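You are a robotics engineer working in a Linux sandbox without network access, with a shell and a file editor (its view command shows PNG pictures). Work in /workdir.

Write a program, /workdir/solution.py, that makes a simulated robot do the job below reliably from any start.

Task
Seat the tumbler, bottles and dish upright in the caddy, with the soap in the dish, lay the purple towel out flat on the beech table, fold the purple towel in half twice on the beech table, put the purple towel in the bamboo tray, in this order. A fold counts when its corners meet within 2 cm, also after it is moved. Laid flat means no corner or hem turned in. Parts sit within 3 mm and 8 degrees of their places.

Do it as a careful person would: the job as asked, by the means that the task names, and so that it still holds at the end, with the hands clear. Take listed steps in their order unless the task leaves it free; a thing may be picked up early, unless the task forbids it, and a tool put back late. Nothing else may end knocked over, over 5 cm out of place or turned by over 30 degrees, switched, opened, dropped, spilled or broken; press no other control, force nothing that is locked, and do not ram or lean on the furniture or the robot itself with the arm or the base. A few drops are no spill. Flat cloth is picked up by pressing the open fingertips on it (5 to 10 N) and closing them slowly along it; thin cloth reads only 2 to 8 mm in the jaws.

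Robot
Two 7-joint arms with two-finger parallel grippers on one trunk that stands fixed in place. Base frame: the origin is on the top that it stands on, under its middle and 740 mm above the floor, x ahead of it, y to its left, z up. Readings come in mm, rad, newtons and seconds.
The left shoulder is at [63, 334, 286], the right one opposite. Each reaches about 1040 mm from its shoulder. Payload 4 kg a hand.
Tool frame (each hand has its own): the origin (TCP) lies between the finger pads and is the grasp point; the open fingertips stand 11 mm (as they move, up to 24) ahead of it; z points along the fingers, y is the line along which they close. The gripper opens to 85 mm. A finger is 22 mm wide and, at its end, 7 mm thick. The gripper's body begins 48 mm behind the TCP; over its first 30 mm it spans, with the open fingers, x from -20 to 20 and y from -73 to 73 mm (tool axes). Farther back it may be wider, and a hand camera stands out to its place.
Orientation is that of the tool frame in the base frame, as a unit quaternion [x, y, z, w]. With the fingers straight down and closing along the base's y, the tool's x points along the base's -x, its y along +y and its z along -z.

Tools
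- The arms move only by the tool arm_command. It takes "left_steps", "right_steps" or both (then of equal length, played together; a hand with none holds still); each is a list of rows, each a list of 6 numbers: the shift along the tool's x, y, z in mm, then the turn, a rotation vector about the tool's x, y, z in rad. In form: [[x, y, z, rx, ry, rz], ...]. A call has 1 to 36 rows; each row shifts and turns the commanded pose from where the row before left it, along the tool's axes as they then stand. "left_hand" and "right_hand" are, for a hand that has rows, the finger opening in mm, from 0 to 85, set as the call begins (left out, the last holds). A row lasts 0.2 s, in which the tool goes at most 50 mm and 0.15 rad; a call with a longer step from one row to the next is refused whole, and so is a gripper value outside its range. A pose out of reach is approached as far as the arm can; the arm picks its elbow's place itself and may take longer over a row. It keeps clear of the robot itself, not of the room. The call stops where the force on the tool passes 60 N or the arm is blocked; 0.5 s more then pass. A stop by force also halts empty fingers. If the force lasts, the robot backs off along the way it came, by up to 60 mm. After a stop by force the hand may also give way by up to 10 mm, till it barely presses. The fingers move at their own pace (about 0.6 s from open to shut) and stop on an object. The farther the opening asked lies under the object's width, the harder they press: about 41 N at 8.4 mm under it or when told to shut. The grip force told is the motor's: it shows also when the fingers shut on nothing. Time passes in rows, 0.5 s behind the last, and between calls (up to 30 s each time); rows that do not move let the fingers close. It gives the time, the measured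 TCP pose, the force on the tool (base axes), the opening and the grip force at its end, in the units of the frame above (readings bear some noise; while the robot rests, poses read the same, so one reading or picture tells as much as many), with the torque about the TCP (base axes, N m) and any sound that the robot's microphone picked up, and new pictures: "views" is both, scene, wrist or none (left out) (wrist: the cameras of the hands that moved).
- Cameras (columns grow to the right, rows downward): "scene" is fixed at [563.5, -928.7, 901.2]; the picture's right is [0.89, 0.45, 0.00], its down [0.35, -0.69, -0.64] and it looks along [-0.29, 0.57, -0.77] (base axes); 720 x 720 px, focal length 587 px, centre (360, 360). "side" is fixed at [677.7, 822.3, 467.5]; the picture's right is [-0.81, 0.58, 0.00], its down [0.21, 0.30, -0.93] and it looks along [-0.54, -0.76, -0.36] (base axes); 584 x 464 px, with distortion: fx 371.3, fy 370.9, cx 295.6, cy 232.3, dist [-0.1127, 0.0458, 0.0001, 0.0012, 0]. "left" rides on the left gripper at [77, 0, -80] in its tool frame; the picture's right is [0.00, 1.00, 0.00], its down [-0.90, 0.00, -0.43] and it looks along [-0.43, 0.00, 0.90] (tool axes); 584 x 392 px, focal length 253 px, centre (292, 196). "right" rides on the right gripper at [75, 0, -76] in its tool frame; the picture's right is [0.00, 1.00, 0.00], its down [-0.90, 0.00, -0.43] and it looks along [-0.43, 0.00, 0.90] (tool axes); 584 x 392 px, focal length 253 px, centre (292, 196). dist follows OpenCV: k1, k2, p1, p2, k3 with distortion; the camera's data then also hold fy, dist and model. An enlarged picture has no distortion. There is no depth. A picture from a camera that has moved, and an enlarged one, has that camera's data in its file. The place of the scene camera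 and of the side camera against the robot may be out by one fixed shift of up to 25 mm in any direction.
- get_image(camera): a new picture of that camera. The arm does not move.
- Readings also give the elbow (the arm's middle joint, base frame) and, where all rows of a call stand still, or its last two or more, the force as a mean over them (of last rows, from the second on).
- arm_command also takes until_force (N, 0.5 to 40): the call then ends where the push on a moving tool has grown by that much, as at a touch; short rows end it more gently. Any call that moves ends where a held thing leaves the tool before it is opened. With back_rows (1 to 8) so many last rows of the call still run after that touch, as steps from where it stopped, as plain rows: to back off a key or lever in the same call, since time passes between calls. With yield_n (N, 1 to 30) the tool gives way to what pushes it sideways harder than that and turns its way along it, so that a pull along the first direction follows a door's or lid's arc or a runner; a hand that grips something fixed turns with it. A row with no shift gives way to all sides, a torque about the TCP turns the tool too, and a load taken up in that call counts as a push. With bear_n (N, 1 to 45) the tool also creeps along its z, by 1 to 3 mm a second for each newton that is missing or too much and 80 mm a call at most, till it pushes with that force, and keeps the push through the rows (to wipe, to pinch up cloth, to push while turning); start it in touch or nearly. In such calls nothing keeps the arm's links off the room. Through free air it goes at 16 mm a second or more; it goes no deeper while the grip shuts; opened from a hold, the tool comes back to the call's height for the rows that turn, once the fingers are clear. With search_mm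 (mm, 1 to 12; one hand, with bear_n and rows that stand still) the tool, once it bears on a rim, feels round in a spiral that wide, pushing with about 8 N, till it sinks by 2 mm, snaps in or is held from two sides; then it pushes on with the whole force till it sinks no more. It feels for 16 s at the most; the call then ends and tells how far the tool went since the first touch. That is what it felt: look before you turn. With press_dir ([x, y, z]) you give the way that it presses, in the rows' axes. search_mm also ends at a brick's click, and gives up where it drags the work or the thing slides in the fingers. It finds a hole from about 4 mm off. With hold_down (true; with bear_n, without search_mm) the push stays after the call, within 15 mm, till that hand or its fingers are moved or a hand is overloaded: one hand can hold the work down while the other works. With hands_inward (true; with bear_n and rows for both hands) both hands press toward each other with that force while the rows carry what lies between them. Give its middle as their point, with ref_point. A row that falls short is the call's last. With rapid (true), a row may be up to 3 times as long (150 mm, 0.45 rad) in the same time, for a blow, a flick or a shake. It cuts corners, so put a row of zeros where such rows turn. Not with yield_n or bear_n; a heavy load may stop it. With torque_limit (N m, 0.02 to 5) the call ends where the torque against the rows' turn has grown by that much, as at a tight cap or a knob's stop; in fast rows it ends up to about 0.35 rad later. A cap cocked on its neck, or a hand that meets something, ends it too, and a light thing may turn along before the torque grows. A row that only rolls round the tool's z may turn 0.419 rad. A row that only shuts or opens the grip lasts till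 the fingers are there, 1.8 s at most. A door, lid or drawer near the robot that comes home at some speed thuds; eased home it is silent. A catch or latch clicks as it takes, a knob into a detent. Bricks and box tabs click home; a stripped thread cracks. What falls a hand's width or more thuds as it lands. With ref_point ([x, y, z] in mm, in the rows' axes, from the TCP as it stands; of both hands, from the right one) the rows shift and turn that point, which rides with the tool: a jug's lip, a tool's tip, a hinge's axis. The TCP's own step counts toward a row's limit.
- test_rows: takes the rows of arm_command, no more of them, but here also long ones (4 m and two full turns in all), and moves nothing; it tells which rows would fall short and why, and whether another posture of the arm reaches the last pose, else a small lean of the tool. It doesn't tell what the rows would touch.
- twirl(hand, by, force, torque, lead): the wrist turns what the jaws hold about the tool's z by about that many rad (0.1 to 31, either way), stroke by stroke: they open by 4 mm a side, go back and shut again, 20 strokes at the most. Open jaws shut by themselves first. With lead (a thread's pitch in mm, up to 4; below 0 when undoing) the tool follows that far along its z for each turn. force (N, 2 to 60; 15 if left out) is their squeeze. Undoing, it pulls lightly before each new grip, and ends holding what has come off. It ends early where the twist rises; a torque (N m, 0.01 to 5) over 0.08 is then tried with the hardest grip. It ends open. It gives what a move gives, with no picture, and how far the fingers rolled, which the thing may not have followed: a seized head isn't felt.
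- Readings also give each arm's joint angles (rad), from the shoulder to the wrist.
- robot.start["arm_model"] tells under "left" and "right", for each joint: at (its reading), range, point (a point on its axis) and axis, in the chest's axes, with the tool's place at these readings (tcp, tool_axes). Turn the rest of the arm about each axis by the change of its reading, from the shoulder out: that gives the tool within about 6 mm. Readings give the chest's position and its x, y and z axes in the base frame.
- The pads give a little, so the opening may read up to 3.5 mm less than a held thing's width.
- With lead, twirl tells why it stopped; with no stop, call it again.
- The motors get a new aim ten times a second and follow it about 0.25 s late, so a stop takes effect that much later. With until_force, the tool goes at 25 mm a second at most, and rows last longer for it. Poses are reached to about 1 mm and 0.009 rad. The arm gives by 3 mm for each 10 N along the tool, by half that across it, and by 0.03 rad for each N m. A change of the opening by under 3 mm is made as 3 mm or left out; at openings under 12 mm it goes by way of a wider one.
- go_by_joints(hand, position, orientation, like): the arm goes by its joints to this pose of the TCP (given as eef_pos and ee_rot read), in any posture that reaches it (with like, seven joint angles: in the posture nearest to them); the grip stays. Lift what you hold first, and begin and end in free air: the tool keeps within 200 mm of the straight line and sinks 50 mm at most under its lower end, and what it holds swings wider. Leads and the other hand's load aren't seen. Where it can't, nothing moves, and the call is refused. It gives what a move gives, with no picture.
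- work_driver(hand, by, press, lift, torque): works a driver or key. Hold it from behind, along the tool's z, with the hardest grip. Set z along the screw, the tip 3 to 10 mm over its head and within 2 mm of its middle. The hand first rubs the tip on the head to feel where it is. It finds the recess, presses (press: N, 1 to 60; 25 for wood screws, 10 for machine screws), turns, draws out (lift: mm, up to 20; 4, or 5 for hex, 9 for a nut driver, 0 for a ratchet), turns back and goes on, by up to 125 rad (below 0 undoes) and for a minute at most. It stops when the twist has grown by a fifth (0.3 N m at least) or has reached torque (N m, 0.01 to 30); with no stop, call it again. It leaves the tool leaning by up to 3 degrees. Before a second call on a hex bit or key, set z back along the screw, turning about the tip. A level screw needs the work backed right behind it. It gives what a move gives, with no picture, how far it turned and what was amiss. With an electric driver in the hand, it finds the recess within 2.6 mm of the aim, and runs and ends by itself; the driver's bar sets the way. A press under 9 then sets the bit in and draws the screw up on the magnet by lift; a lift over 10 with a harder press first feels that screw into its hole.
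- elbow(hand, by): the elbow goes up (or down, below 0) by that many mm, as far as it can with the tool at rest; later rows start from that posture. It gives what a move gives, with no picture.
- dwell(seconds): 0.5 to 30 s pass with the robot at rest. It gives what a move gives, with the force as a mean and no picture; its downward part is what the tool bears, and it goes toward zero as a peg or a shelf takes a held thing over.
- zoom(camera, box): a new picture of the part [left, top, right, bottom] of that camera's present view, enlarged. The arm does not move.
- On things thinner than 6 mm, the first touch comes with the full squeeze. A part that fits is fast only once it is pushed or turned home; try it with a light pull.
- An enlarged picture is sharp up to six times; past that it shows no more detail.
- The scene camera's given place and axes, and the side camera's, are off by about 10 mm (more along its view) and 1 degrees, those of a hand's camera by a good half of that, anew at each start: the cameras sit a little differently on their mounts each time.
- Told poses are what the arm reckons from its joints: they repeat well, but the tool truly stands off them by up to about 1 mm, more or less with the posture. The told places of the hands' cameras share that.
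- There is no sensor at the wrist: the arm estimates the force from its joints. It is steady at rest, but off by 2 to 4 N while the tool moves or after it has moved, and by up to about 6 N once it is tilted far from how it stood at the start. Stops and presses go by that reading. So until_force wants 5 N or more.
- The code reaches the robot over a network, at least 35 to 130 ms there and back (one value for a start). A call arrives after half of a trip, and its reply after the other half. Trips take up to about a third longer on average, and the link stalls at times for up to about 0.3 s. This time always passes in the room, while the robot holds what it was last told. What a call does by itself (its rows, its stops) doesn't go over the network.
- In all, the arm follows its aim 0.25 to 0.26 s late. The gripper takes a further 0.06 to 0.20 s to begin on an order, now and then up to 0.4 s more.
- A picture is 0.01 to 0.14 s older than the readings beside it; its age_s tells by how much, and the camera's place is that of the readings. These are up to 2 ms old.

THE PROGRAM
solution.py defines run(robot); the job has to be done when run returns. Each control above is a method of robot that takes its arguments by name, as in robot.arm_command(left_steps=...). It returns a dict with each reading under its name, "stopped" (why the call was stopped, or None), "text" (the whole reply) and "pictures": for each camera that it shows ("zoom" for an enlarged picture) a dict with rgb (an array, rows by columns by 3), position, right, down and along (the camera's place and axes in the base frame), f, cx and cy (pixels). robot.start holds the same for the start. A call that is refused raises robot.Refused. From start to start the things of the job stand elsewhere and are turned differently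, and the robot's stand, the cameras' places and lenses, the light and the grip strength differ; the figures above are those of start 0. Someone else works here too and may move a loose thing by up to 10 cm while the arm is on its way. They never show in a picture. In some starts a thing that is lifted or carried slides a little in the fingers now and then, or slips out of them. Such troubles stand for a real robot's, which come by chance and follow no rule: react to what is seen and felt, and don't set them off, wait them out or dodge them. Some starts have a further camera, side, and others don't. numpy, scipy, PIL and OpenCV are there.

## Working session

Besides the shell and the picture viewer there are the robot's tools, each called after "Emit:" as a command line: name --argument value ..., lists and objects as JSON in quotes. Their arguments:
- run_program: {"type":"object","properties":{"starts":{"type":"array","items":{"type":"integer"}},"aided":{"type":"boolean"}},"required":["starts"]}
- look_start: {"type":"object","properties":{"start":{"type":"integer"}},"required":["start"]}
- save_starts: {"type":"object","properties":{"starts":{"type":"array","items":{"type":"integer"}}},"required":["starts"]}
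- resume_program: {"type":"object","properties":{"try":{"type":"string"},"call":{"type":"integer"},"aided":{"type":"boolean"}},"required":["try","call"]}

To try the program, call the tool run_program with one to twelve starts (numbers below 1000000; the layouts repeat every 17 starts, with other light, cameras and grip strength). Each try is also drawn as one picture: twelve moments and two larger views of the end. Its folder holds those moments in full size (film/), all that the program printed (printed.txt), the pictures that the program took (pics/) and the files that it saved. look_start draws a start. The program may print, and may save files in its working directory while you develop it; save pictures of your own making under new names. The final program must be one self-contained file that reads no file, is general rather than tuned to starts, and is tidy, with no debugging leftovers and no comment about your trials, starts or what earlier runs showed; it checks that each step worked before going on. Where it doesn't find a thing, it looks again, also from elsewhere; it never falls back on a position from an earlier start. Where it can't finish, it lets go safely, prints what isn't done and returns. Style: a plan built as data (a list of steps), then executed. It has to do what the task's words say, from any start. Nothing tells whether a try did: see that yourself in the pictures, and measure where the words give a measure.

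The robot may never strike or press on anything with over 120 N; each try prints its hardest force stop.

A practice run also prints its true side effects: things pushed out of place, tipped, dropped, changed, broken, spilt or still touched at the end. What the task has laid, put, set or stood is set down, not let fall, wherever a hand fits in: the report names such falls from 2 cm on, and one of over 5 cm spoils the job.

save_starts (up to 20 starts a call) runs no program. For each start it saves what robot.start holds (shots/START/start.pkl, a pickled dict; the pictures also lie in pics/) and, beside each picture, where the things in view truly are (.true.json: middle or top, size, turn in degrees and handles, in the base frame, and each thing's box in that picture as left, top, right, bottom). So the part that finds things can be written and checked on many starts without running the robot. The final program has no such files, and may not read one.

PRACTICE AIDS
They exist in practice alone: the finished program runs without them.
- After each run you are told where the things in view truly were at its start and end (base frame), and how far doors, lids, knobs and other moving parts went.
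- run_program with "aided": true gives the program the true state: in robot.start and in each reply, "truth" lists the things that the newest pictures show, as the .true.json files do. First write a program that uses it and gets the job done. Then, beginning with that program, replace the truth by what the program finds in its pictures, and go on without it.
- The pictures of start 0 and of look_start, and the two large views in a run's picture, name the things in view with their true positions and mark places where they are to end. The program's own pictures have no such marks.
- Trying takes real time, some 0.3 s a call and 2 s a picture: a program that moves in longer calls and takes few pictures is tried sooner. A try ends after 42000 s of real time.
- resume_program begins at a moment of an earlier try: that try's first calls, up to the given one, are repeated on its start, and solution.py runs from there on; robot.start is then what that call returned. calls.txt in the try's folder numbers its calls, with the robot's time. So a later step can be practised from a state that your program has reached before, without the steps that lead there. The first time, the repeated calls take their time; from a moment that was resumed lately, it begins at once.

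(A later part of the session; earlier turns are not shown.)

Emit:
run_program --starts '[0,1,2,3,4,5,6,7,8,9,10,11]' --aided true

```text
start 0: the program ran to its end; ended at 12 s after 12 calls; force stops 0; side effects: none; picture: runs/004_start0/film.png
truly, at the start (base frame, mm): bamboo caddy middle [273.0, -367.0, 22.0], turned -72.0 degrees; teal tumbler middle [206.0, -563.0, 50.0], turned -65.0 degrees; travel bottle middle [280.0, -485.0, 47.0], turned 92.0 degrees; travel bottle middle [292.0, -544.0, 47.0], turned 147.0 degrees; travel bottle middle [409.0, -617.0, 15.0], turned -173.0 degrees; china soap dish middle [474.0, -509.0, 15.0], turned 9.0 degrees; pink guest soap middle [357.0, -483.0, 20.0], turned 92.0 degrees; purple towel middle [302.0, -131.0, 22.0], its own corners [[408.0, -120.0, 3.0], [247.0, -200.0, 3.0], [180.0, -143.0, 14.0], [431.0, -62.0, 5.0]], 25% lying open; beech table top [180.0, -105.0, 0.0], turned 90.0 degrees; towel tray top [390.0, 270.0, 6.0], turned 80.0 degrees
truly, at the end (base frame, mm): bamboo caddy middle [273.0, -367.0, 22.0], turned -72.0 degrees; teal tumbler middle [206.0, -563.0, 50.0], turned -65.0 degrees; travel bottle middle [280.0, -485.0, 47.0], turned 92.0 degrees; travel bottle middle [292.0, -544.0, 47.0], turned 147.0 degrees; travel bottle middle [409.0, -617.0, 15.0], turned -173.0 degrees; china soap dish middle [474.0, -509.0, 15.0], turned 9.0 degrees; pink guest soap middle [357.0, -483.0, 20.0], turned 92.0 degrees; purple towel middle [302.0, -131.0, 22.0], its own corners [[408.0, -120.0, 3.0], [247.0, -200.0, 3.0], [180.0, -143.0, 14.0], [431.0, -62.0, 5.0]], 25% lying open; beech table top [180.0, -105.0, 0.0], turned 90.0 degrees; towel tray top [390.0, 270.0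, 6.0], turned 80.0 degrees; grey parts board middle [331.0, -464.0, 3.0], turned 92.0 degrees; bamboo tray middle [390.0, 270.0, 18.0], turned 80.0 degrees
 t=2.6 real=8 [ 339.5 -520.8  330.3] F [1.3, -0.7, 0.7] open 85.1 0.0 None [[408.0, -120.0, 3.0], [247.0, -200.0, 3.0], [180.0, -143.0, 14.0], [431.0, -62.0, 5.0]] 0.25
 t=2.6 real=8 [330.2  79.1 330.1] F [-0.7, -1.3, 0.5] open 85.1 0.0 None [[408.0, -120.0, 3.0], [247.0, -200.0, 3.0], [180.0, -143.0, 14.0], [431.0, -62.0, 5.0]] 0.25
[0.009, 0.07, 0.665, 1.724, -0.044, 1.361, -2.477] [0.503, 0.157, -0.29, 1.618, 0.047, 1.372, 2.347]
 t=6.4 real=22 [ 350.5 -559.1  339.8] F [-0.3, -1.2, 0.2] open 85.1 0.1 None [[408.0, -120.0, 3.0], [247.0, -200.0, 3.0], [180.0, -143.0, 14.0], [431.0, -62.0, 5.0]] 0.25
 t=6.4 real=22 [379.3  60.7 330.2] F [-0.8, -0.5, 2.1] open 85.1 0.1 None [[408.0, -120.0, 3.0], [247.0, -200.0, 3.0], [180.0, -143.0, 14.0], [431.0, -62.0, 5.0]] 0.25
[-0.194, 0.147, 0.564, 1.613, -0.079, 1.405, -0.806] [0.663, 0.264, -0.04, 1.473, 0.007, 1.41, 0.869]
 t=9.4 real=34 [ 430.2 -500.2  270.3] F [0.8, -2.3, 1.3] open 85.1 0.0 None [[408.0, -120.0, 3.0], [247.0, -200.0, 3.0], [180.0, -143.0, 14.0], [431.0, -62.0, 5.0]] 0.25
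 t=9.4 real=34 [429.8 120.6 269.8] F [-0.2, 0.0, 2.5] open 85.1 0.1 None [[408.0, -120.0, 3.0], [247.0, -200.0, 3.0], [180.0, -143.0, 14.0], [431.0, -62.0, 5.0]] 0.25
[-0.232, 0.276, 0.262, 1.662, -0.073, 1.22, 0.513] [0.691, 0.312, 0.243, 1.613, -0.079, 1.225, -0.445]
 t=12.1 real=45 [ 419.2 -599.5  220.1] F [0.7, -1.5, -0.6] open 85.1 0.0 None [[408.0, -120.0, 3.0], [247.0, -200.0, 3.0], [180.0, -143.0, 14.0], [431.0, -62.0, 5.0]] 0.25
 t=12.1 real=45 [449.6  19.6 220. ] F [-0.9, 0.1, 1.9] open 85.1 0.2 None [[408.0, -120.0, 3.0], [247.0, -200.0, 3.0], [180.0, -143.0, 14.0], [431.0, -62.0, 5.0]] 0.25
[-0.468, 0.672, 0.475, 1.297, -0.342, 1.593, -0.096] [0.764, 0.754, -0.002, 1.08, 0.154, 1.625, 0.445]

start 1: the program ran to its end; ended at 12 s after 12 calls; force stops 0; side effects: none; picture: runs/004_start1/film.png
truly, at the start (base frame, mm): bamboo caddy middle [273.0, -390.0, 22.0], turned -100.0 degrees; teal tumbler middle [225.0, -599.0, 47.0], turned 7.0 degrees; travel bottle middle [302.0, -490.0, 47.0], turned 90.0 degrees; travel bottle middle [388.0, -548.0, 47.0], turned 101.0 degrees; travel bottle middle [498.0, -631.0, 15.0], turned -6.0 degrees; china soap dish middle [471.0, -516.0, 15.0], turned 90.0 degrees; pink guest soap middle [379.0, -491.0, 20.0], turned 90.0 degrees; purple towel middle [302.0, -131.0, 22.0], its own corners [[408.0, -120.0, 3.0], [247.0, -200.0, 3.0], [180.0, -142.0, 14.0], [431.0, -62.0, 5.0]], 25% lying open; beech table top [180.0, -105.0, 0.0], turned 90.0 degrees; towel tray top [395.0, 253.0, 6.0], turned 91.0 degrees; grey parts board middle [354.0, -470.0, 3.0], turned 90.0 degrees
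truly, at the end (base frame, mm): bamboo caddy middle [273.0, -390.0, 22.0], turned -100.0 degrees; teal tumbler middle [225.0, -599.0, 47.0], turned 7.0 degrees; travel bottle middle [302.0, -490.0, 47.0], turned 90.0 degrees; travel bottle middle [388.0, -548.0, 47.0], turned 101.0 degrees; travel bottle middle [498.0, -631.0, 15.0], turned -6.0 degrees; china soap dish middle [471.0, -516.0, 15.0], turned 90.0 degrees; pink guest soap middle [379.0, -491.0, 20.0], turned 90.0 degrees; purple towel middle [302.0, -131.0, 22.0], its own corners [[408.0, -120.0, 3.0], [247.0, -200.0, 3.0], [180.0, -142.0, 14.0], [431.0, -62.0, 5.0]], 25% lying open; beech table top [180.0, -105.0, 0.0], turned 90.0 degrees; towel tray top [395.0, 253.0, 6.0], turned 91.0 degrees; grey parts board middle [354.0, -470.0, 3.0], turned 90.0 degrees; bamboo tray middle [395.0, 253.0, 18.0], turned 91.0 degrees; black seat seal middle [320.0, 80.0, -184.0], turned 90.0 degrees; red ceramic valve middle [320.0, 145.0, -166.0], turned 90.0 degrees
 t=2.7 real=9 [ 340.1 -520.5  330.1] F [3.3, -1.0, -0.3] open 85.2 0.0 None [[408.0, -120.0, 3.0], [247.0, -200.0, 3.0], [180.0, -142.0, 14.0], [431.0, -62.0, 5.0]] 0.25
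 t=2.7 real=9 [331.2  79.6 330.1] F [-0.5, -0.7, 0.3] open 85.2 0.0 None [[408.0, -120.0, 3.0], [247.0, -200.0, 3.0], [180.0, -142.0, 14.0], [431.0, -62.0, 5.0]] 0.25
[-0.183, 0.068, 0.454, 1.719, -0.03, 1.36, -2.499] [0.74, 0.145, -0.002, 1.627, 0.0, 1.37, 2.402]
 t=6.3 real=24 [ 350.  -559.5  340.1] F [0.4, -1.6, -0.2] open 85.2 0.0 None [[408.0, -120.0, 3.0], [247.0, -200.0, 3.0], [180.0, -142.0, 14.0], [431.0, -62.0, 5.0]] 0.25
 t=6.3 real=24 [379.4  60.5 329.9] F [0.6, 0.5, 0.1] open 85.2 0.1 None [[408.0, -120.0, 3.0], [247.0, -200.0, 3.0], [180.0, -142.0, 14.0], [431.0, -62.0, 5.0]] 0.25
[-0.347, 0.141, 0.382, 1.607, -0.051, 1.403, -0.834] [0.871, 0.26, 0.23, 1.485, -0.058, 1.405, 0.934]
 t=9.1 real=35 [ 430.  -500.4  270.3] F [-0.6, 0.6, 1.2] open 85.2 0.1 None [[408.0, -120.0, 3.0], [247.0, -200.0, 3.0], [180.0, -142.0, 14.0], [431.0, -62.0, 5.0]] 0.25
 t=9.1 real=35 [428.3 120.6 269.7] F [0.4, -0.1, 0.5] open 85.2 0.0 None [[408.0, -120.0, 3.0], [247.0, -200.0, 3.0], [180.0, -142.0, 14.0], [431.0, -62.0, 5.0]] 0.25
[-0.358, 0.269, 0.103, 1.667, -0.031, 1.204, 0.469] [0.906, 0.33, 0.541, 1.621, -0.182, 1.243, -0.335]
 t=11.7 real=45 [ 419.3 -600.   219.5] F [-0.5, -0.2, -0.3] open 85.2 0.1 None [[408.0, -120.0, 3.0], [247.0, -200.0, 3.0], [180.0, -142.0, 14.0], [431.0, -62.0, 5.0]] 0.25
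 t=11.7 real=45 [450.8  19.  219.8] F [0.6, -0.4, -0.2] open 85.2 0.1 None [[408.0, -120.0, 3.0], [247.0, -200.0, 3.0], [180.0, -142.0, 14.0], [431.0, -62.0, 5.0]] 0.25
[-0.539, 0.663, 0.337, 1.283, -0.272, 1.581, -0.161] [0.885, 0.761, 0.253, 1.082, 0.012, 1.618, 0.55]

start 2: the program ran to its end; ended at 12 s after 12 calls; force stops 0; side effects: none; picture: runs/004_start2/film.png
truly, at the start (base frame, mm): bamboo caddy middle [384.0, -378.0, 22.0], turned 85.0 degrees; teal tumbler middle [220.0, -476.0, 50.0], turned 62.0 degrees; travel bottle middle [325.0, -457.0, 47.0], turned 85.0 degrees; travel bottle middle [421.0, -540.0, 47.0], turned -1.0 degrees; travel bottle middle [367.0, -536.0, 47.0], turned -9.0 degrees; china soap dish middle [525.0, -496.0, 15.0], turned 113.0 degrees; pink guest soap middle [402.0, -464.0, 20.0], turned 85.0 degrees; purple towel middle [302.0, -131.0, 22.0], its own corners [[408.0, -120.0, 3.0], [247.0, -200.0, 3.0], [180.0, -143.0, 14.0], [431.0, -62.0, 5.0]], 25% lying open; beech table top [180.0, -105.0, 0.0], turned 90.0 degrees; towel tray top [380.0, 256.0, 6.0], turned 88.0 degrees; grey parts board middle [378.0, -442.0, 3.0], turned 85.0 degrees; bamboo tray middle [380.0, 256.0, 18.0], turned 88.0 degrees
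truly, at the end (base frame, mm): bamboo caddy middle [384.0, -378.0, 22.0], turned 85.0 degrees; teal tumbler middle [220.0, -476.0, 50.0], turned 62.0 degrees; travel bottle middle [325.0, -457.0, 47.0], turned 85.0 degrees; travel bottle middle [421.0, -540.0, 47.0], turned -1.0 degrees; travel bottle middle [367.0, -536.0, 47.0], turned -9.0 degrees; china soap dish middle [525.0, -496.0, 15.0], turned 113.0 degrees; pink guest soap middle [402.0, -464.0, 20.0], turned 85.0 degrees; purple towel middle [302.0, -131.0, 22.0], its own corners [[408.0, -120.0, 3.0], [247.0, -200.0, 3.0], [180.0, -143.0, 14.0], [431.0, -62.0, 5.0]], 25% lying open; beech table top [180.0, -105.0, 0.0], turned 90.0 degrees; towel tray top [380.0, 256.0, 6.0], turned 88.0 degrees; grey parts board middle [378.0, -442.0, 3.0], turned 85.0 degrees; bamboo tray middle [380.0, 256.0, 18.0], turned 88.0 degrees
 t=2.4 real=7 [ 340.3 -520.1  330. ] F [0.4, -1.3, 3.3] open 85.1 0.1 None [[408.0, -120.0, 3.0], [247.0, -200.0, 3.0], [180.0, -143.0, 14.0], [431.0, -62.0, 5.0]] 0.25
 t=2.4 real=7 [330.5  79.5 330.4] F [0.2, -1.5, 1.4] open 85.1 0.1 None [[408.0, -120.0, 3.0], [247.0, -200.0, 3.0], [180.0, -143.0, 14.0], [431.0, -62.0, 5.0]] 0.25
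[0.049, 0.073, 0.707, 1.724, -0.049, 1.361, -2.475] [0.389, 0.169, -0.422, 1.614, 0.07, 1.374, 2.32]
 t=6.3 real=23 [ 350.5 -559.6  340.6] F [0.2, 0.4, 2.3] open 85.1 0.1 None [[408.0, -120.0, 3.0], [247.0, -200.0, 3.0], [180.0, -143.0, 14.0], [431.0, -62.0, 5.0]] 0.25
 t=6.3 real=23 [378.5  60.1 330.3] F [0.1, -0.8, 1.2] open 85.1 0.1 None [[408.0, -120.0, 3.0], [247.0, -200.0, 3.0], [180.0, -143.0, 14.0], [431.0, -62.0, 5.0]] 0.25
[-0.168, 0.15, 0.6, 1.609, -0.087, 1.408, -0.798] [0.548, 0.271, -0.202, 1.473, 0.052, 1.407, 0.82]
 t=9.4 real=35 [ 429.3 -499.8  269. ] F [-0.2, -0.9, 0.9] open 85.1 0.0 None [[408.0, -120.0, 3.0], [247.0, -200.0, 3.0], [180.0, -143.0, 14.0], [431.0, -62.0, 5.0]] 0.25
 t=9.4 real=35 [430.4 120.6 269.9] F [1.0, 0.1, 0.1] open 85.1 0.1 None [[408.0, -120.0, 3.0], [247.0, -200.0, 3.0], [180.0, -143.0, 14.0], [431.0, -62.0, 5.0]] 0.25
[-0.208, 0.272, 0.293, 1.674, -0.082, 1.208, 0.524] [0.618, 0.314, 0.143, 1.602, -0.047, 1.23, -0.469]
 t=12.0 real=45 [ 419.7 -600.4  221. ] F [0.2, -2.5, 2.2] open 85.1 0.0 None [[408.0, -120.0, 3.0], [247.0, -200.0, 3.0], [180.0, -143.0, 14.0], [431.0, -62.0, 5.0]] 0.25
 t=12.0 real=45 [450.2  19.5 219.9] F [0.9, -0.3, 1.5] open 85.1 0.0 None [[408.0, -120.0, 3.0], [247.0, -200.0, 3.0], [180.0, -143.0, 14.0], [431.0, -62.0, 5.0]] 0.25
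[-0.436, 0.679, 0.532, 1.297, -0.368, 1.6, -0.068] [0.714, 0.757, -0.11, 1.079, 0.218, 1.628, 0.4]

start 3: the program ran to its end; ended at 10 s after 12 calls; force stops 0; side effects: none; picture: runs/004_start3/film.png
truly, at the start (base frame, mm): bamboo caddy middle [319.0, -377.0, 22.0], turned 66.0 degrees; teal tumbler middle [243.0, -520.0, 50.0], turned 90.0 degrees; travel bottle middle [244.0, -629.0, 15.0], turned 175.0 degrees; travel bottle middle [322.0, -598.0, 41.0], turned 22.0 degrees; travel bottle middle [313.0, -526.0, 47.0], turned -18.0 degrees; china soap dish middle [413.0, -574.0, 15.0], turned 148.0 degrees; pink guest soap middle [529.0, -596.0, 16.0], turned -77.0 degrees; purple towel middle [302.0, -131.0, 22.0], its own corners [[408.0, -120.0, 3.0], [247.0, -200.0, 3.0], [180.0, -143.0, 14.0], [431.0, -62.0, 5.0]], 25% lying open; beech table top [180.0, -105.0, 0.0], turned 90.0 degrees; towel tray top [399.0, 254.0, 6.0], turned 91.0 degrees; boot dryer key middle [-136.0, -840.0, 190.0], slid to -0.0 (shut 0.0, open 4.0); grey parts board middle [368.0, -474.0, 3.0], turned 90.0 degrees; bamboo tray middle [399.0, 254.0, 18.0], turned 91.0 degrees
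truly, at the end (base frame, mm): bamboo caddy middle [319.0, -377.0, 22.0], turned 66.0 degrees; teal tumbler middle [243.0, -520.0, 50.0], turned 90.0 degrees; travel bottle middle [244.0, -629.0, 15.0], turned 175.0 degrees; travel bottle middle [322.0, -598.0, 41.0], turned 22.0 degrees; travel bottle middle [313.0, -526.0, 47.0], turned -18.0 degrees; china soap dish middle [413.0, -574.0, 15.0], turned 148.0 degrees; pink guest soap middle [529.0, -596.0, 16.0], turned -77.0 degrees; purple towel middle [302.0, -131.0, 22.0], its own corners [[408.0, -120.0, 3.0], [247.0, -200.0, 3.0], [180.0, -143.0, 14.0], [431.0, -62.0, 5.0]], 25% lying open; beech table top [180.0, -105.0, 0.0], turned 90.0 degrees; towel tray top [399.0, 254.0, 6.0], turned 91.0 degrees; grey parts board middle [368.0, -474.0, 3.0], turned 90.0 degrees; bamboo tray middle [399.0, 254.0, 18.0], turned 91.0 degrees
truly, parts that move: boot dryer key slides from 0 (shut) to 4 (open) mm: -0 at the start, -0 to -0 on the way, -0 at the end
 t=1.7 real=6 [ 340.2 -519.8  329.7] F [1.0, 0.8, -1.2] open 85.2 0.0 None [[408.0, -120.0, 3.0], [247.0, -200.0, 3.0], [180.0, -143.0, 14.0], [431.0, -62.0, 5.0]] 0.25
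 t=1.7 real=6 [329.3  80.7 329.8] F [1.6, -3.8, 1.0] open 85.2 0.0 None [[408.0, -120.0, 3.0], [247.0, -200.0, 3.0], [180.0, -143.0, 14.0], [431.0, -62.0, 5.0]] 0.25
[-0.417, 0.07, 0.195, 1.714, -0.01, 1.36, -2.527] [0.091, 0.213, -0.803, 1.614, 0.157, 1.377, 2.229]
 t=4.6 real=17 [ 349.5 -561.   339.3] F [1.7, -0.1, -0.7] open 85.2 0.1 None [[408.0, -120.0, 3.0], [247.0, -200.0, 3.0], [180.0, -143.0, 14.0], [431.0, -62.0, 5.0]] 0.25
 t=4.6 real=17 [380.4  59.5 329.8] F [-0.5, -0.4, -1.0] open 85.2 0.1 None [[408.0, -120.0, 3.0], [247.0, -200.0, 3.0], [180.0, -143.0, 14.0], [431.0, -62.0, 5.0]] 0.25
[-0.557, 0.143, 0.145, 1.597, -0.023, 1.405, -0.866] [0.347, 0.309, -0.489, 1.454, 0.145, 1.422, 0.735]
 t=7.6 real=28 [ 430.9 -499.2  270.2] F [2.5, 0.0, -1.3] open 85.2 0.1 None [[408.0, -120.0, 3.0], [247.0, -200.0, 3.0], [180.0, -143.0, 14.0], [431.0, -62.0, 5.0]] 0.25
 t=7.6 real=28 [430.1 119.9 270.3] F [0.6, -2.5, 0.0] open 85.2 0.0 None [[408.0, -120.0, 3.0], [247.0, -200.0, 3.0], [180.0, -143.0, 14.0], [431.0, -62.0, 5.0]] 0.25
[-0.555, 0.281, -0.164, 1.655, 0.052, 1.211, 0.377] [0.405, 0.314, -0.15, 1.606, 0.054, 1.216, -0.569]
 t=10.1 real=38 [ 419.6 -600.8  220.4] F [1.2, 0.1, 0.0] open 85.2 0.1 None [[408.0, -120.0, 3.0], [247.0, -200.0, 3.0], [180.0, -143.0, 14.0], [431.0, -62.0, 5.0]] 0.25
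 t=10.1 real=38 [449.9  19.9 219.9] F [0.3, -1.5, -0.1] open 85.2 0.0 None [[408.0, -120.0, 3.0], [247.0, -200.0, 3.0], [180.0, -143.0, 14.0], [431.0, -62.0, 5.0]] 0.25
[-0.672, 0.644, 0.099, 1.286, -0.164, 1.545, -0.255] [0.602, 0.785, -0.356, 1.068, 0.358, 1.665, 0.298]

start 4: the program ran to its end; ended at 13 s after 12 calls; force stops 0; side effects: none; picture: runs/004_start4/film.png
truly, at the start (base frame, mm): bamboo caddy middle [351.0, -465.0, 22.0], turned 88.0 degrees; teal tumbler middle [221.0, -568.0, 50.0], turned 88.0 degrees; travel bottle middle [398.0, -678.0, 41.0], turned -75.0 degrees; travel bottle middle [373.0, -626.0, 47.0], turned 178.0 degrees; travel bottle middle [349.0, -544.0, 47.0], turned 53.0 degrees; china soap dish middle [510.0, -590.0, 14.0], turned 12.0 degrees; pink guest soap middle [87.0, -694.0, 14.0], turned -4.0 degrees; purple towel middle [302.0, -231.0, 22.0], its own corners [[408.0, -220.0, 3.0], [247.0, -300.0, 3.0], [180.0, -243.0, 14.0], [431.0, -162.0, 5.0]], 25% lying open; beech table top [180.0, -205.0, 0.0], turned 90.0 degrees; towel tray top [400.0, 165.0, 6.0], turned 92.0 degrees; bamboo tray middle [400.0, 165.0, 18.0], turned 92.0 degrees; grey parts board middle [348.0, -529.0, 3.0], turned 88.0 degrees; boot dryer key middle [-136.0, -940.0, 190.0], slid to -0.0 (shut 0.0, open 4.0)
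truly, at the end (base frame, mm): bamboo caddy middle [351.0, -465.0, 22.0], turned 88.0 degrees; teal tumbler middle [221.0, -568.0, 50.0], turned 88.0 degrees; travel bottle middle [398.0, -678.0, 41.0], turned -75.0 degrees; travel bottle middle [373.0, -626.0, 47.0], turned 178.0 degrees; travel bottle middle [349.0, -544.0, 47.0], turned 53.0 degrees; china soap dish middle [510.0, -590.0, 14.0], turned 12.0 degrees; pink guest soap middle [87.0, -694.0, 14.0], turned -4.0 degrees; purple towel middle [302.0, -231.0, 22.0], its own corners [[408.0, -220.0, 3.0], [247.0, -300.0, 3.0], [180.0, -243.0, 14.0], [431.0, -162.0, 5.0]], 25% lying open; beech table top [180.0, -205.0, 0.0], turned 90.0 degrees; towel tray top [400.0, 165.0, 6.0], turned 92.0 degrees; grey parts board middle [348.0, -529.0, 3.0], turned 88.0 degrees; bamboo tray middle [400.0, 165.0, 18.0], turned 92.0 degrees
truly, parts that move: boot dryer key slides from 0 (shut) to 4 (open) mm: -0 at the start, -0 to -0 on the way, -0 at the end
 t=2.4 real=7 [ 338.9 -619.9  330.7] F [0.2, -0.3, -0.7] open 85.1 0.1 None [[408.0, -220.0, 3.0], [247.0, -300.0, 3.0], [180.0, -243.0, 14.0], [431.0, -162.0, 5.0]] 0.25
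 t=2.4 real=7 [330.5 -20.1 329.7] F [-0.7, 0.0, 0.7] open 85.1 0.0 None [[408.0, -220.0, 3.0], [247.0, -300.0, 3.0], [180.0, -243.0, 14.0], [431.0, -162.0, 5.0]] 0.25
[-0.681, 0.22, 0.164, 1.532, -0.037, 1.391, -2.295] [0.716, 0.335, -0.281, 1.393, 0.091, 1.426, 2.145]
 t=6.3 real=21 [ 351.3 -659.5  339.1] F [1.3, 0.0, -1.5] open 85.1 0.0 None [[408.0, -220.0, 3.0], [247.0, -300.0, 3.0], [180.0, -243.0, 14.0], [431.0, -162.0, 5.0]] 0.25
 t=6.3 real=21 [379.3 -39.7 330.8] F [0.2, 0.3, -0.8] open 85.1 0.2 None [[408.0, -220.0, 3.0], [247.0, -300.0, 3.0], [180.0, -243.0, 14.0], [431.0, -162.0, 5.0]] 0.25
[-0.899, 0.314, -0.072, 1.377, 0.024, 1.456, -0.744] [0.887, 0.431, 0.047, 1.227, -0.017, 1.487, 0.733]
 t=9.4 real=33 [ 430.3 -600.3  269.3] F [-0.4, -0.5, 1.2] open 85.1 0.2 None [[408.0, -220.0, 3.0], [247.0, -300.0, 3.0], [180.0, -243.0, 14.0], [431.0, -162.0, 5.0]] 0.25
 t=9.4 real=33 [430.2  19.6 268.5] F [-1.0, -0.5, -1.1] open 85.1 0.2 None [[408.0, -220.0, 3.0], [247.0, -300.0, 3.0], [180.0, -243.0, 14.0], [431.0, -162.0, 5.0]] 0.25
[-0.909, 0.424, -0.414, 1.482, 0.175, 1.274, 0.476] [0.949, 0.456, 0.4, 1.419, -0.182, 1.302, -0.536]
 t=12.4 real=45 [ 419.3 -701.   220.4] F [1.5, -1.1, 0.9] open 85.1 0.1 None [[408.0, -220.0, 3.0], [247.0, -300.0, 3.0], [180.0, -243.0, 14.0], [431.0, -162.0, 5.0]] 0.25
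 t=12.4 real=45 [449.4 -80.3 220.3] F [-0.3, 0.7, -1.1] open 85.1 0.0 None [[408.0, -220.0, 3.0], [247.0, -300.0, 3.0], [180.0, -243.0, 14.0], [431.0, -162.0, 5.0]] 0.25
[-0.904, 0.834, -0.141, 0.927, 0.016, 1.719, -0.258] [0.918, 0.979, 0.157, 0.621, 0.01, 1.868, 0.412]

start 5: the program ran to its end; ended at 12 s after 12 calls; force stops 0; side effects: none; picture: runs/004_start5/film.png
truly, at the start (base frame, mm): bamboo caddy middle [277.0, -403.0, 22.0], turned 101.0 degrees; teal tumbler middle [189.0, -601.0, 48.0], turned -87.0 degrees; travel bottle middle [277.0, -512.0, 47.0], turned 110.0 degrees; travel bottle middle [311.0, -570.0, 47.0], turned 101.0 degrees; travel bottle middle [498.0, -469.0, 47.0], turned -6.0 degrees; china soap dish middle [471.0, -573.0, 14.0], turned -66.0 degrees; pink guest soap middle [374.0, -494.0, 20.0], turned 101.0 degrees; purple towel middle [302.0, -131.0, 22.0], its own corners [[408.0, -120.0, 3.0], [247.0, -200.0, 3.0], [180.0, -143.0, 14.0], [431.0, -62.0, 5.0]], 25% lying open; beech table top [180.0, -105.0, 0.0], turned 90.0 degrees; towel tray top [402.0, 273.0, 6.0], turned 94.0 degrees; grey parts board middle [345.0, -480.0, 3.0], turned 101.0 degrees; bamboo tray middle [402.0, 273.0, 18.0], turned 94.0 degrees
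truly, at the end (base frame, mm): bamboo caddy middle [277.0, -403.0, 22.0], turned 101.0 degrees; teal tumbler middle [189.0, -601.0, 48.0], turned -87.0 degrees; travel bottle middle [277.0, -512.0, 47.0], turned 110.0 degrees; travel bottle middle [311.0, -570.0, 47.0], turned 101.0 degrees; travel bottle middle [498.0, -469.0, 47.0], turned -6.0 degrees; china soap dish middle [471.0, -573.0, 14.0], turned -66.0 degrees; pink guest soap middle [374.0, -494.0, 20.0], turned 101.0 degrees; purple towel middle [302.0, -131.0, 22.0], its own corners [[408.0, -120.0, 3.0], [247.0, -200.0, 3.0], [180.0, -143.0, 14.0], [431.0, -62.0, 5.0]], 25% lying open; beech table top [180.0, -105.0, 0.0], turned 90.0 degrees; towel tray top [402.0, 273.0, 6.0], turned 94.0 degrees; grey parts board middle [345.0, -480.0, 3.0], turned 101.0 degrees; bamboo tray middle [402.0, 273.0, 18.0], turned 94.0 degrees
 t=2.6 real=8 [ 339.2 -520.7  329.9] F [-0.1, -0.5, 0.7] open 85.2 0.0 None [[408.0, -120.0, 3.0], [247.0, -200.0, 3.0], [180.0, -143.0, 14.0], [431.0, -62.0, 5.0]] 0.25
 t=2.6 real=8 [330.3  79.3 329.9] F [-3.4, -2.8, 0.4] open 85.2 0.0 None [[408.0, -120.0, 3.0], [247.0, -200.0, 3.0], [180.0, -143.0, 14.0], [431.0, -62.0, 5.0]] 0.25
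[-0.55, 0.073, 0.059, 1.71, -0.005, 1.36, -2.532] [0.497, 0.159, -0.293, 1.618, 0.047, 1.372, 2.346]
 t=6.3 real=21 [ 350.7 -559.   340.7] F [-0.5, -0.9, 0.4] open 85.2 0.0 None [[408.0, -120.0, 3.0], [247.0, -200.0, 3.0], [180.0, -143.0, 14.0], [431.0, -62.0, 5.0]] 0.25
 t=6.3 real=21 [379.5  60.6 330. ] F [-0.7, -0.7, 0.8] open 85.2 0.1 None [[408.0, -120.0, 3.0], [247.0, -200.0, 3.0], [180.0, -143.0, 14.0], [431.0, -62.0, 5.0]] 0.25
[-0.665, 0.145, 0.007, 1.592, 0.0, 1.407, -0.899] [0.668, 0.264, -0.038, 1.477, 0.01, 1.405, 0.864]
 t=9.2 real=34 [ 429.7 -499.7  269.6] F [0.2, -1.8, -0.5] open 85.2 0.0 None [[408.0, -120.0, 3.0], [247.0, -200.0, 3.0], [180.0, -143.0, 14.0], [431.0, -62.0, 5.0]] 0.25
 t=9.2 real=34 [430.  120.2 269.3] F [-0.7, -1.8, -0.2] open 85.2 0.0 None [[408.0, -120.0, 3.0], [247.0, -200.0, 3.0], [180.0, -143.0, 14.0], [431.0, -62.0, 5.0]] 0.25
[-0.658, 0.29, -0.3, 1.656, 0.098, 1.208, 0.337] [0.691, 0.314, 0.244, 1.611, -0.082, 1.229, -0.431]
 t=11.8 real=44 [ 420.6 -600.7  218.5] F [-1.3, -2.9, -1.0] open 85.2 0.1 None [[408.0, -120.0, 3.0], [247.0, -200.0, 3.0], [180.0, -143.0, 14.0], [431.0, -62.0, 5.0]] 0.25
 t=11.8 real=44 [450.3  20.4 220.8] F [-3.8, -1.4, -1.0] open 85.2 0.0 None [[408.0, -120.0, 3.0], [247.0, -200.0, 3.0], [180.0, -143.0, 14.0], [431.0, -62.0, 5.0]] 0.25
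[-0.747, 0.653, -0.044, 1.279, -0.091, 1.538, -0.326] [0.77, 0.75, 0.005, 1.086, 0.155, 1.62, 0.443]

start 6: the program ran to its end; ended at 10 s after 12 calls; force stops 0; side effects: none; picture: runs/004_start6/film.png
truly, at the start (base frame, mm): bamboo caddy middle [411.0, -389.0, 22.0], turned 91.0 degrees; teal tumbler middle [184.0, -579.0, 48.0], turned -52.0 degrees; travel bottle middle [248.0, -508.0, 47.0], turned -4.0 degrees; travel bottle middle [331.0, -638.0, 15.0], turned 4.0 degrees; travel bottle middle [545.0, -574.0, 41.0], turned 168.0 degrees; china soap dish middle [436.0, -581.0, 15.0], turned 175.0 degrees; pink guest soap middle [534.0, -511.0, 18.0], turned -95.0 degrees; purple towel middle [302.0, -131.0, 22.0], its own corners [[408.0, -120.0, 3.0], [247.0, -200.0, 3.0], [180.0, -143.0, 14.0], [431.0, -62.0, 5.0]], 25% lying open; beech table top [180.0, -105.0, 0.0], turned 90.0 degrees; towel tray top [388.0, 266.0, 6.0], turned 96.0 degrees; grey parts board middle [361.0, -482.0, 3.0], turned 89.0 degrees
truly, at the end (base frame, mm): bamboo caddy middle [411.0, -389.0, 22.0], turned 91.0 degrees; teal tumbler middle [184.0, -579.0, 48.0], turned -52.0 degrees; travel bottle middle [248.0, -508.0, 47.0], turned -4.0 degrees; travel bottle middle [331.0, -638.0, 15.0], turned 4.0 degrees; travel bottle middle [545.0, -574.0, 41.0], turned 168.0 degrees; china soap dish middle [436.0, -581.0, 15.0], turned 175.0 degrees; pink guest soap middle [534.0, -511.0, 18.0], turned -95.0 degrees; purple towel middle [302.0, -131.0, 22.0], its own corners [[408.0, -120.0, 3.0], [247.0, -200.0, 3.0], [180.0, -143.0, 14.0], [431.0, -62.0, 5.0]], 25% lying open; beech table top [180.0, -105.0, 0.0], turned 90.0 degrees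; towel tray top [388.0, 266.0, 6.0], turned 96.0 degrees; grey parts board middle [361.0, -482.0, 3.0], turned 89.0 degrees; bamboo tray middle [388.0, 266.0, 18.0], turned 96.0 degrees
 t=1.6 real=5 [ 339.6 -519.4  330. ] F [1.3, 1.2, -1.2] open 85.2 0.1 None [[408.0, -120.0, 3.0], [247.0, -200.0, 3.0], [180.0, -143.0, 14.0], [431.0, -62.0, 5.0]] 0.25
 t=1.6 real=5 [330.2  80.4 330. ] F [-0.5, -0.1, -0.5] open 85.2 0.1 None [[408.0, -120.0, 3.0], [247.0, -200.0, 3.0], [180.0, -143.0, 14.0], [431.0, -62.0, 5.0]] 0.25
[-0.126, 0.068, 0.515, 1.723, -0.035, 1.361, -2.494] [0.089, 0.216, -0.806, 1.613, 0.159, 1.377, 2.227]
 t=4.5 real=16 [ 350.7 -560.6  339.7] F [-1.5, 1.5, -2.0] open 85.2 0.0 None [[408.0, -120.0, 3.0], [247.0, -200.0, 3.0], [180.0, -143.0, 14.0], [431.0, -62.0, 5.0]] 0.25
 t=4.5 real=16 [379.7  58.7 329.2] F [0.0, -0.8, -1.3] open 85.2 0.1 None [[408.0, -120.0, 3.0], [247.0, -200.0, 3.0], [180.0, -143.0, 14.0], [431.0, -62.0, 5.0]] 0.25
[-0.305, 0.145, 0.436, 1.606, -0.061, 1.405, -0.82] [0.349, 0.305, -0.49, 1.463, 0.147, 1.414, 0.73]
 t=7.5 real=28 [ 431.  -500.6  270. ] F [-1.0, 0.9, -1.1] open 85.2 0.0 None [[408.0, -120.0, 3.0], [247.0, -200.0, 3.0], [180.0, -143.0, 14.0], [431.0, -62.0, 5.0]] 0.25
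 t=7.5 real=28 [429.5 121.  270.3] F [-0.4, 0.9, -0.4] open 85.2 0.2 None [[408.0, -120.0, 3.0], [247.0, -200.0, 3.0], [180.0, -143.0, 14.0], [431.0, -62.0, 5.0]] 0.25
[-0.314, 0.272, 0.152, 1.663, -0.04, 1.208, 0.473] [0.398, 0.323, -0.152, 1.595, 0.049, 1.234, -0.559]
 t=10.1 real=39 [ 418.9 -599.8  220. ] F [1.0, 0.0, -1.0] open 85.2 0.1 None [[408.0, -120.0, 3.0], [247.0, -200.0, 3.0], [180.0, -143.0, 14.0], [431.0, -62.0, 5.0]] 0.25
 t=10.1 real=39 [450.7  19.8 219.8] F [-0.9, -0.4, 0.2] open 85.2 0.0 None [[408.0, -120.0, 3.0], [247.0, -200.0, 3.0], [180.0, -143.0, 14.0], [431.0, -62.0, 5.0]] 0.25
[-0.517, 0.658, 0.377, 1.297, -0.291, 1.574, -0.138] [0.6, 0.785, -0.356, 1.072, 0.36, 1.66, 0.293]

start 7: the program ran to its end; ended at 12 s after 12 calls; force stops 0; side effects: none; picture: runs/004_start7/film.png
truly, at the start (base frame, mm): bamboo caddy middle [370.0, -411.0, 22.0], turned 90.0 degrees; teal tumbler middle [185.0, -505.0, 47.0], turned 109.0 degrees; travel bottle middle [266.0, -497.0, 47.0], turned -24.0 degrees; travel bottle middle [285.0, -561.0, 47.0], turned -46.0 degrees; travel bottle middle [456.0, -633.0, 15.0], turned -1.0 degrees; china soap dish middle [509.0, -516.0, 15.0], turned 104.0 degrees; pink guest soap middle [386.0, -509.0, 20.0], turned 103.0 degrees; purple towel middle [302.0, -131.0, 22.0], its own corners [[408.0, -120.0, 3.0], [247.0, -200.0, 3.0], [180.0, -142.0, 14.0], [431.0, -62.0, 5.0]], 25% lying open; towel tray top [400.0, 259.0, 6.0], turned 89.0 degrees; grey parts board middle [370.0, -475.0, 3.0], turned 90.0 degrees; bamboo tray middle [400.0, 259.0, 18.0], turned 89.0 degrees
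truly, at the end (base frame, mm): bamboo caddy middle [370.0, -411.0, 22.0], turned 90.0 degrees; teal tumbler middle [185.0, -505.0, 47.0], turned 109.0 degrees; travel bottle middle [266.0, -497.0, 47.0], turned -24.0 degrees; travel bottle middle [285.0, -561.0, 47.0], turned -46.0 degrees; travel bottle middle [456.0, -633.0, 15.0], turned -1.0 degrees; china soap dish middle [509.0, -516.0, 15.0], turned 104.0 degrees; pink guest soap middle [386.0, -509.0, 20.0], turned 103.0 degrees; purple towel middle [302.0, -131.0, 22.0], its own corners [[408.0, -120.0, 3.0], [247.0, -200.0, 3.0], [180.0, -142.0, 14.0], [431.0, -62.0, 5.0]], 25% lying open; beech table top [180.0, -105.0, 0.0], turned 90.0 degrees; towel tray top [400.0, 259.0, 6.0], turned 89.0 degrees; grey parts board middle [370.0, -475.0, 3.0], turned 90.0 degrees; bamboo tray middle [400.0, 259.0, 18.0], turned 89.0 degrees
 t=2.6 real=7 [ 340.1 -519.7  329.9] F [0.6, -0.2, -0.2] open 85.2 0.1 None [[408.0, -120.0, 3.0], [247.0, -200.0, 3.0], [180.0, -142.0, 14.0], [431.0, -62.0, 5.0]] 0.25
 t=2.6 real=7 [331.1  79.6 330. ] F [0.7, 1.8, 1.3] open 85.2 0.0 None [[408.0, -120.0, 3.0], [247.0, -200.0, 3.0], [180.0, -142.0, 14.0], [431.0, -62.0, 5.0]] 0.25
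[-0.051, 0.068, 0.597, 1.724, -0.04, 1.36, -2.485] [0.719, 0.147, -0.028, 1.625, 0.003, 1.37, 2.395]
 t=6.2 real=21 [ 349.5 -560.9  339.2] F [0.5, -0.6, -1.1] open 85.2 0.1 None [[408.0, -120.0, 3.0], [247.0, -200.0, 3.0], [180.0, -142.0, 14.0], [431.0, -62.0, 5.0]] 0.25
 t=6.2 real=21 [379.4  60.5 330.1] F [-1.2, 0.0, -2.0] open 85.2 0.0 None [[408.0, -120.0, 3.0], [247.0, -200.0, 3.0], [180.0, -142.0, 14.0], [431.0, -62.0, 5.0]] 0.25
[-0.248, 0.147, 0.508, 1.611, -0.073, 1.403, -0.808] [0.848, 0.258, 0.204, 1.485, -0.054, 1.405, 0.932]
 t=9.1 real=32 [ 430.6 -500.5  269.6] F [0.8, -0.6, -0.9] open 85.2 0.0 None [[408.0, -120.0, 3.0], [247.0, -200.0, 3.0], [180.0, -142.0, 14.0], [431.0, -62.0, 5.0]] 0.25
 t=9.1 real=32 [429.2 120.4 269. ] F [-0.7, 0.6, 0.3] open 85.2 0.1 None [[408.0, -120.0, 3.0], [247.0, -200.0, 3.0], [180.0, -142.0, 14.0], [431.0, -62.0, 5.0]] 0.25
[-0.271, 0.278, 0.213, 1.662, -0.059, 1.215, 0.49] [0.895, 0.33, 0.522, 1.621, -0.171, 1.236, -0.351]
 t=12.0 real=43 [ 420.4 -599.5  220.1] F [1.2, 1.1, 0.1] open 85.2 0.0 None [[408.0, -120.0, 3.0], [247.0, -200.0, 3.0], [180.0, -142.0, 14.0], [431.0, -62.0, 5.0]] 0.25
 t=12.0 real=43 [449.6  19.5 220.3] F [0.4, 1.4, 0.2] open 85.2 0.1 None [[408.0, -120.0, 3.0], [247.0, -200.0, 3.0], [180.0, -142.0, 14.0], [431.0, -62.0, 5.0]] 0.25
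[-0.489, 0.665, 0.428, 1.295, -0.318, 1.583, -0.112] [0.876, 0.752, 0.234, 1.093, 0.023, 1.609, 0.545]

start 8: the program ran to its end; ended at 12 s after 12 calls; force stops 0; side effects: none; picture: runs/004_start8/film.png
truly, at the start (base frame, mm): bamboo caddy middle [265.0, -462.0, 22.0], turned 90.0 degrees; teal tumbler middle [246.0, -652.0, 47.0], turned 8.0 degrees; travel bottle middle [242.0, -571.0, 47.0], turned -114.0 degrees; travel bottle middle [459.0, -683.0, 15.0], turned -176.0 degrees; travel bottle middle [316.0, -582.0, 47.0], turned -23.0 degrees; china soap dish middle [488.0, -570.0, 15.0], turned 90.0 degrees; pink guest soap middle [544.0, -469.0, 18.0], turned 73.0 degrees; purple towel middle [302.0, -181.0, 22.0], its own corners [[408.0, -170.0, 3.0], [247.0, -250.0, 3.0], [180.0, -193.0, 14.0], [431.0, -112.0, 5.0]], 25% lying open; beech table top [180.0, -155.0, 0.0], turned 90.0 degrees; towel tray top [407.0, 202.0, 6.0], turned 88.0 degrees; boot dryer key middle [-136.0, -890.0, 190.0], slid to -0.0 (shut 0.0, open 4.0); grey parts board middle [370.0, -525.0, 3.0], turned 90.0 degrees; bamboo tray middle [407.0, 202.0, 18.0], turned 88.0 degrees
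truly, at the end (base frame, mm): bamboo caddy middle [265.0, -462.0, 22.0], turned 90.0 degrees; teal tumbler middle [246.0, -652.0, 47.0], turned 8.0 degrees; travel bottle middle [242.0, -571.0, 47.0], turned -114.0 degrees; travel bottle middle [459.0, -683.0, 15.0], turned -176.0 degrees; travel bottle middle [316.0, -582.0, 47.0], turned -23.0 degrees; china soap dish middle [488.0, -570.0, 15.0], turned 90.0 degrees; pink guest soap middle [544.0, -469.0, 18.0], turned 73.0 degrees; purple towel middle [302.0, -181.0, 22.0], its own corners [[408.0, -170.0, 3.0], [247.0, -250.0, 3.0], [180.0, -193.0, 14.0], [431.0, -112.0, 5.0]], 25% lying open; beech table top [180.0, -155.0, 0.0], turned 90.0 degrees; towel tray top [407.0, 202.0, 6.0], turned 88.0 degrees; grey parts board middle [370.0, -525.0, 3.0], turned 90.0 degrees; bamboo tray middle [407.0, 202.0, 18.0], turned 88.0 degrees
truly, parts that move: boot dryer key slides from 0 (shut) to 4 (open) mm: -0 at the start, -0 to -0 on the way, -0 at the end
 t=2.5 real=8 [ 339.  -570.2  330. ] F [1.1, 0.6, -0.3] open 85.1 0.0 None [[408.0, -170.0, 3.0], [247.0, -250.0, 3.0], [180.0, -193.0, 14.0], [431.0, -112.0, 5.0]] 0.25
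 t=2.5 real=8 [330.7  29.7 329.9] F [-0.5, -0.1, 0.9] open 85.1 0.1 None [[408.0, -170.0, 3.0], [247.0, -250.0, 3.0], [180.0, -193.0, 14.0], [431.0, -112.0, 5.0]] 0.25
[-0.276, 0.143, 0.515, 1.644, -0.072, 1.37, -2.342] [0.623, 0.244, -0.274, 1.513, 0.066, 1.395, 2.239]
 t=6.3 real=23 [ 351.8 -609.3  339.4] F [-0.2, 0.2, -1.6] open 85.1 0.0 None [[408.0, -170.0, 3.0], [247.0, -250.0, 3.0], [180.0, -193.0, 14.0], [431.0, -112.0, 5.0]] 0.25
 t=6.3 real=23 [379.1  10.5 330.7] F [-0.2, 0.2, -0.3] open 85.1 0.1 None [[408.0, -170.0, 3.0], [247.0, -250.0, 3.0], [180.0, -193.0, 14.0], [431.0, -112.0, 5.0]] 0.25
[-0.492, 0.227, 0.353, 1.503, -0.075, 1.429, -0.723] [0.798, 0.339, 0.019, 1.368, -0.003, 1.433, 0.792]
 t=9.4 real=35 [ 429.3 -550.5  270.3] F [-2.1, -0.5, -0.5] open 85.1 0.1 None [[408.0, -170.0, 3.0], [247.0, -250.0, 3.0], [180.0, -193.0, 14.0], [431.0, -112.0, 5.0]] 0.25
 t=9.4 real=35 [430.2  70.2 269.9] F [-1.4, 0.4, 1.4] open 85.1 0.1 None [[408.0, -170.0, 3.0], [247.0, -250.0, 3.0], [180.0, -193.0, 14.0], [431.0, -112.0, 5.0]] 0.25
[-0.508, 0.323, 0.042, 1.588, -0.01, 1.23, 0.55] [0.855, 0.38, 0.36, 1.525, -0.141, 1.262, -0.48]
 t=12.1 real=45 [ 420.2 -650.3  220.1] F [0.0, 1.5, -1.9] open 85.1 0.1 None [[408.0, -170.0, 3.0], [247.0, -250.0, 3.0], [180.0, -193.0, 14.0], [431.0, -112.0, 5.0]] 0.25
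 t=12.1 real=45 [449.2 -30.1 219.8] F [0.3, 1.6, 0.9] open 85.1 0.0 None [[408.0, -170.0, 3.0], [247.0, -250.0, 3.0], [180.0, -193.0, 14.0], [431.0, -112.0, 5.0]] 0.25
[-0.653, 0.737, 0.279, 1.131, -0.243, 1.644, -0.127] [0.855, 0.848, 0.077, 0.894, 0.091, 1.717, 0.429]

start 9: the program ran to its end; ended at 12 s after 12 calls; force stops 0; side effects: none; picture: runs/004_start9/film.png
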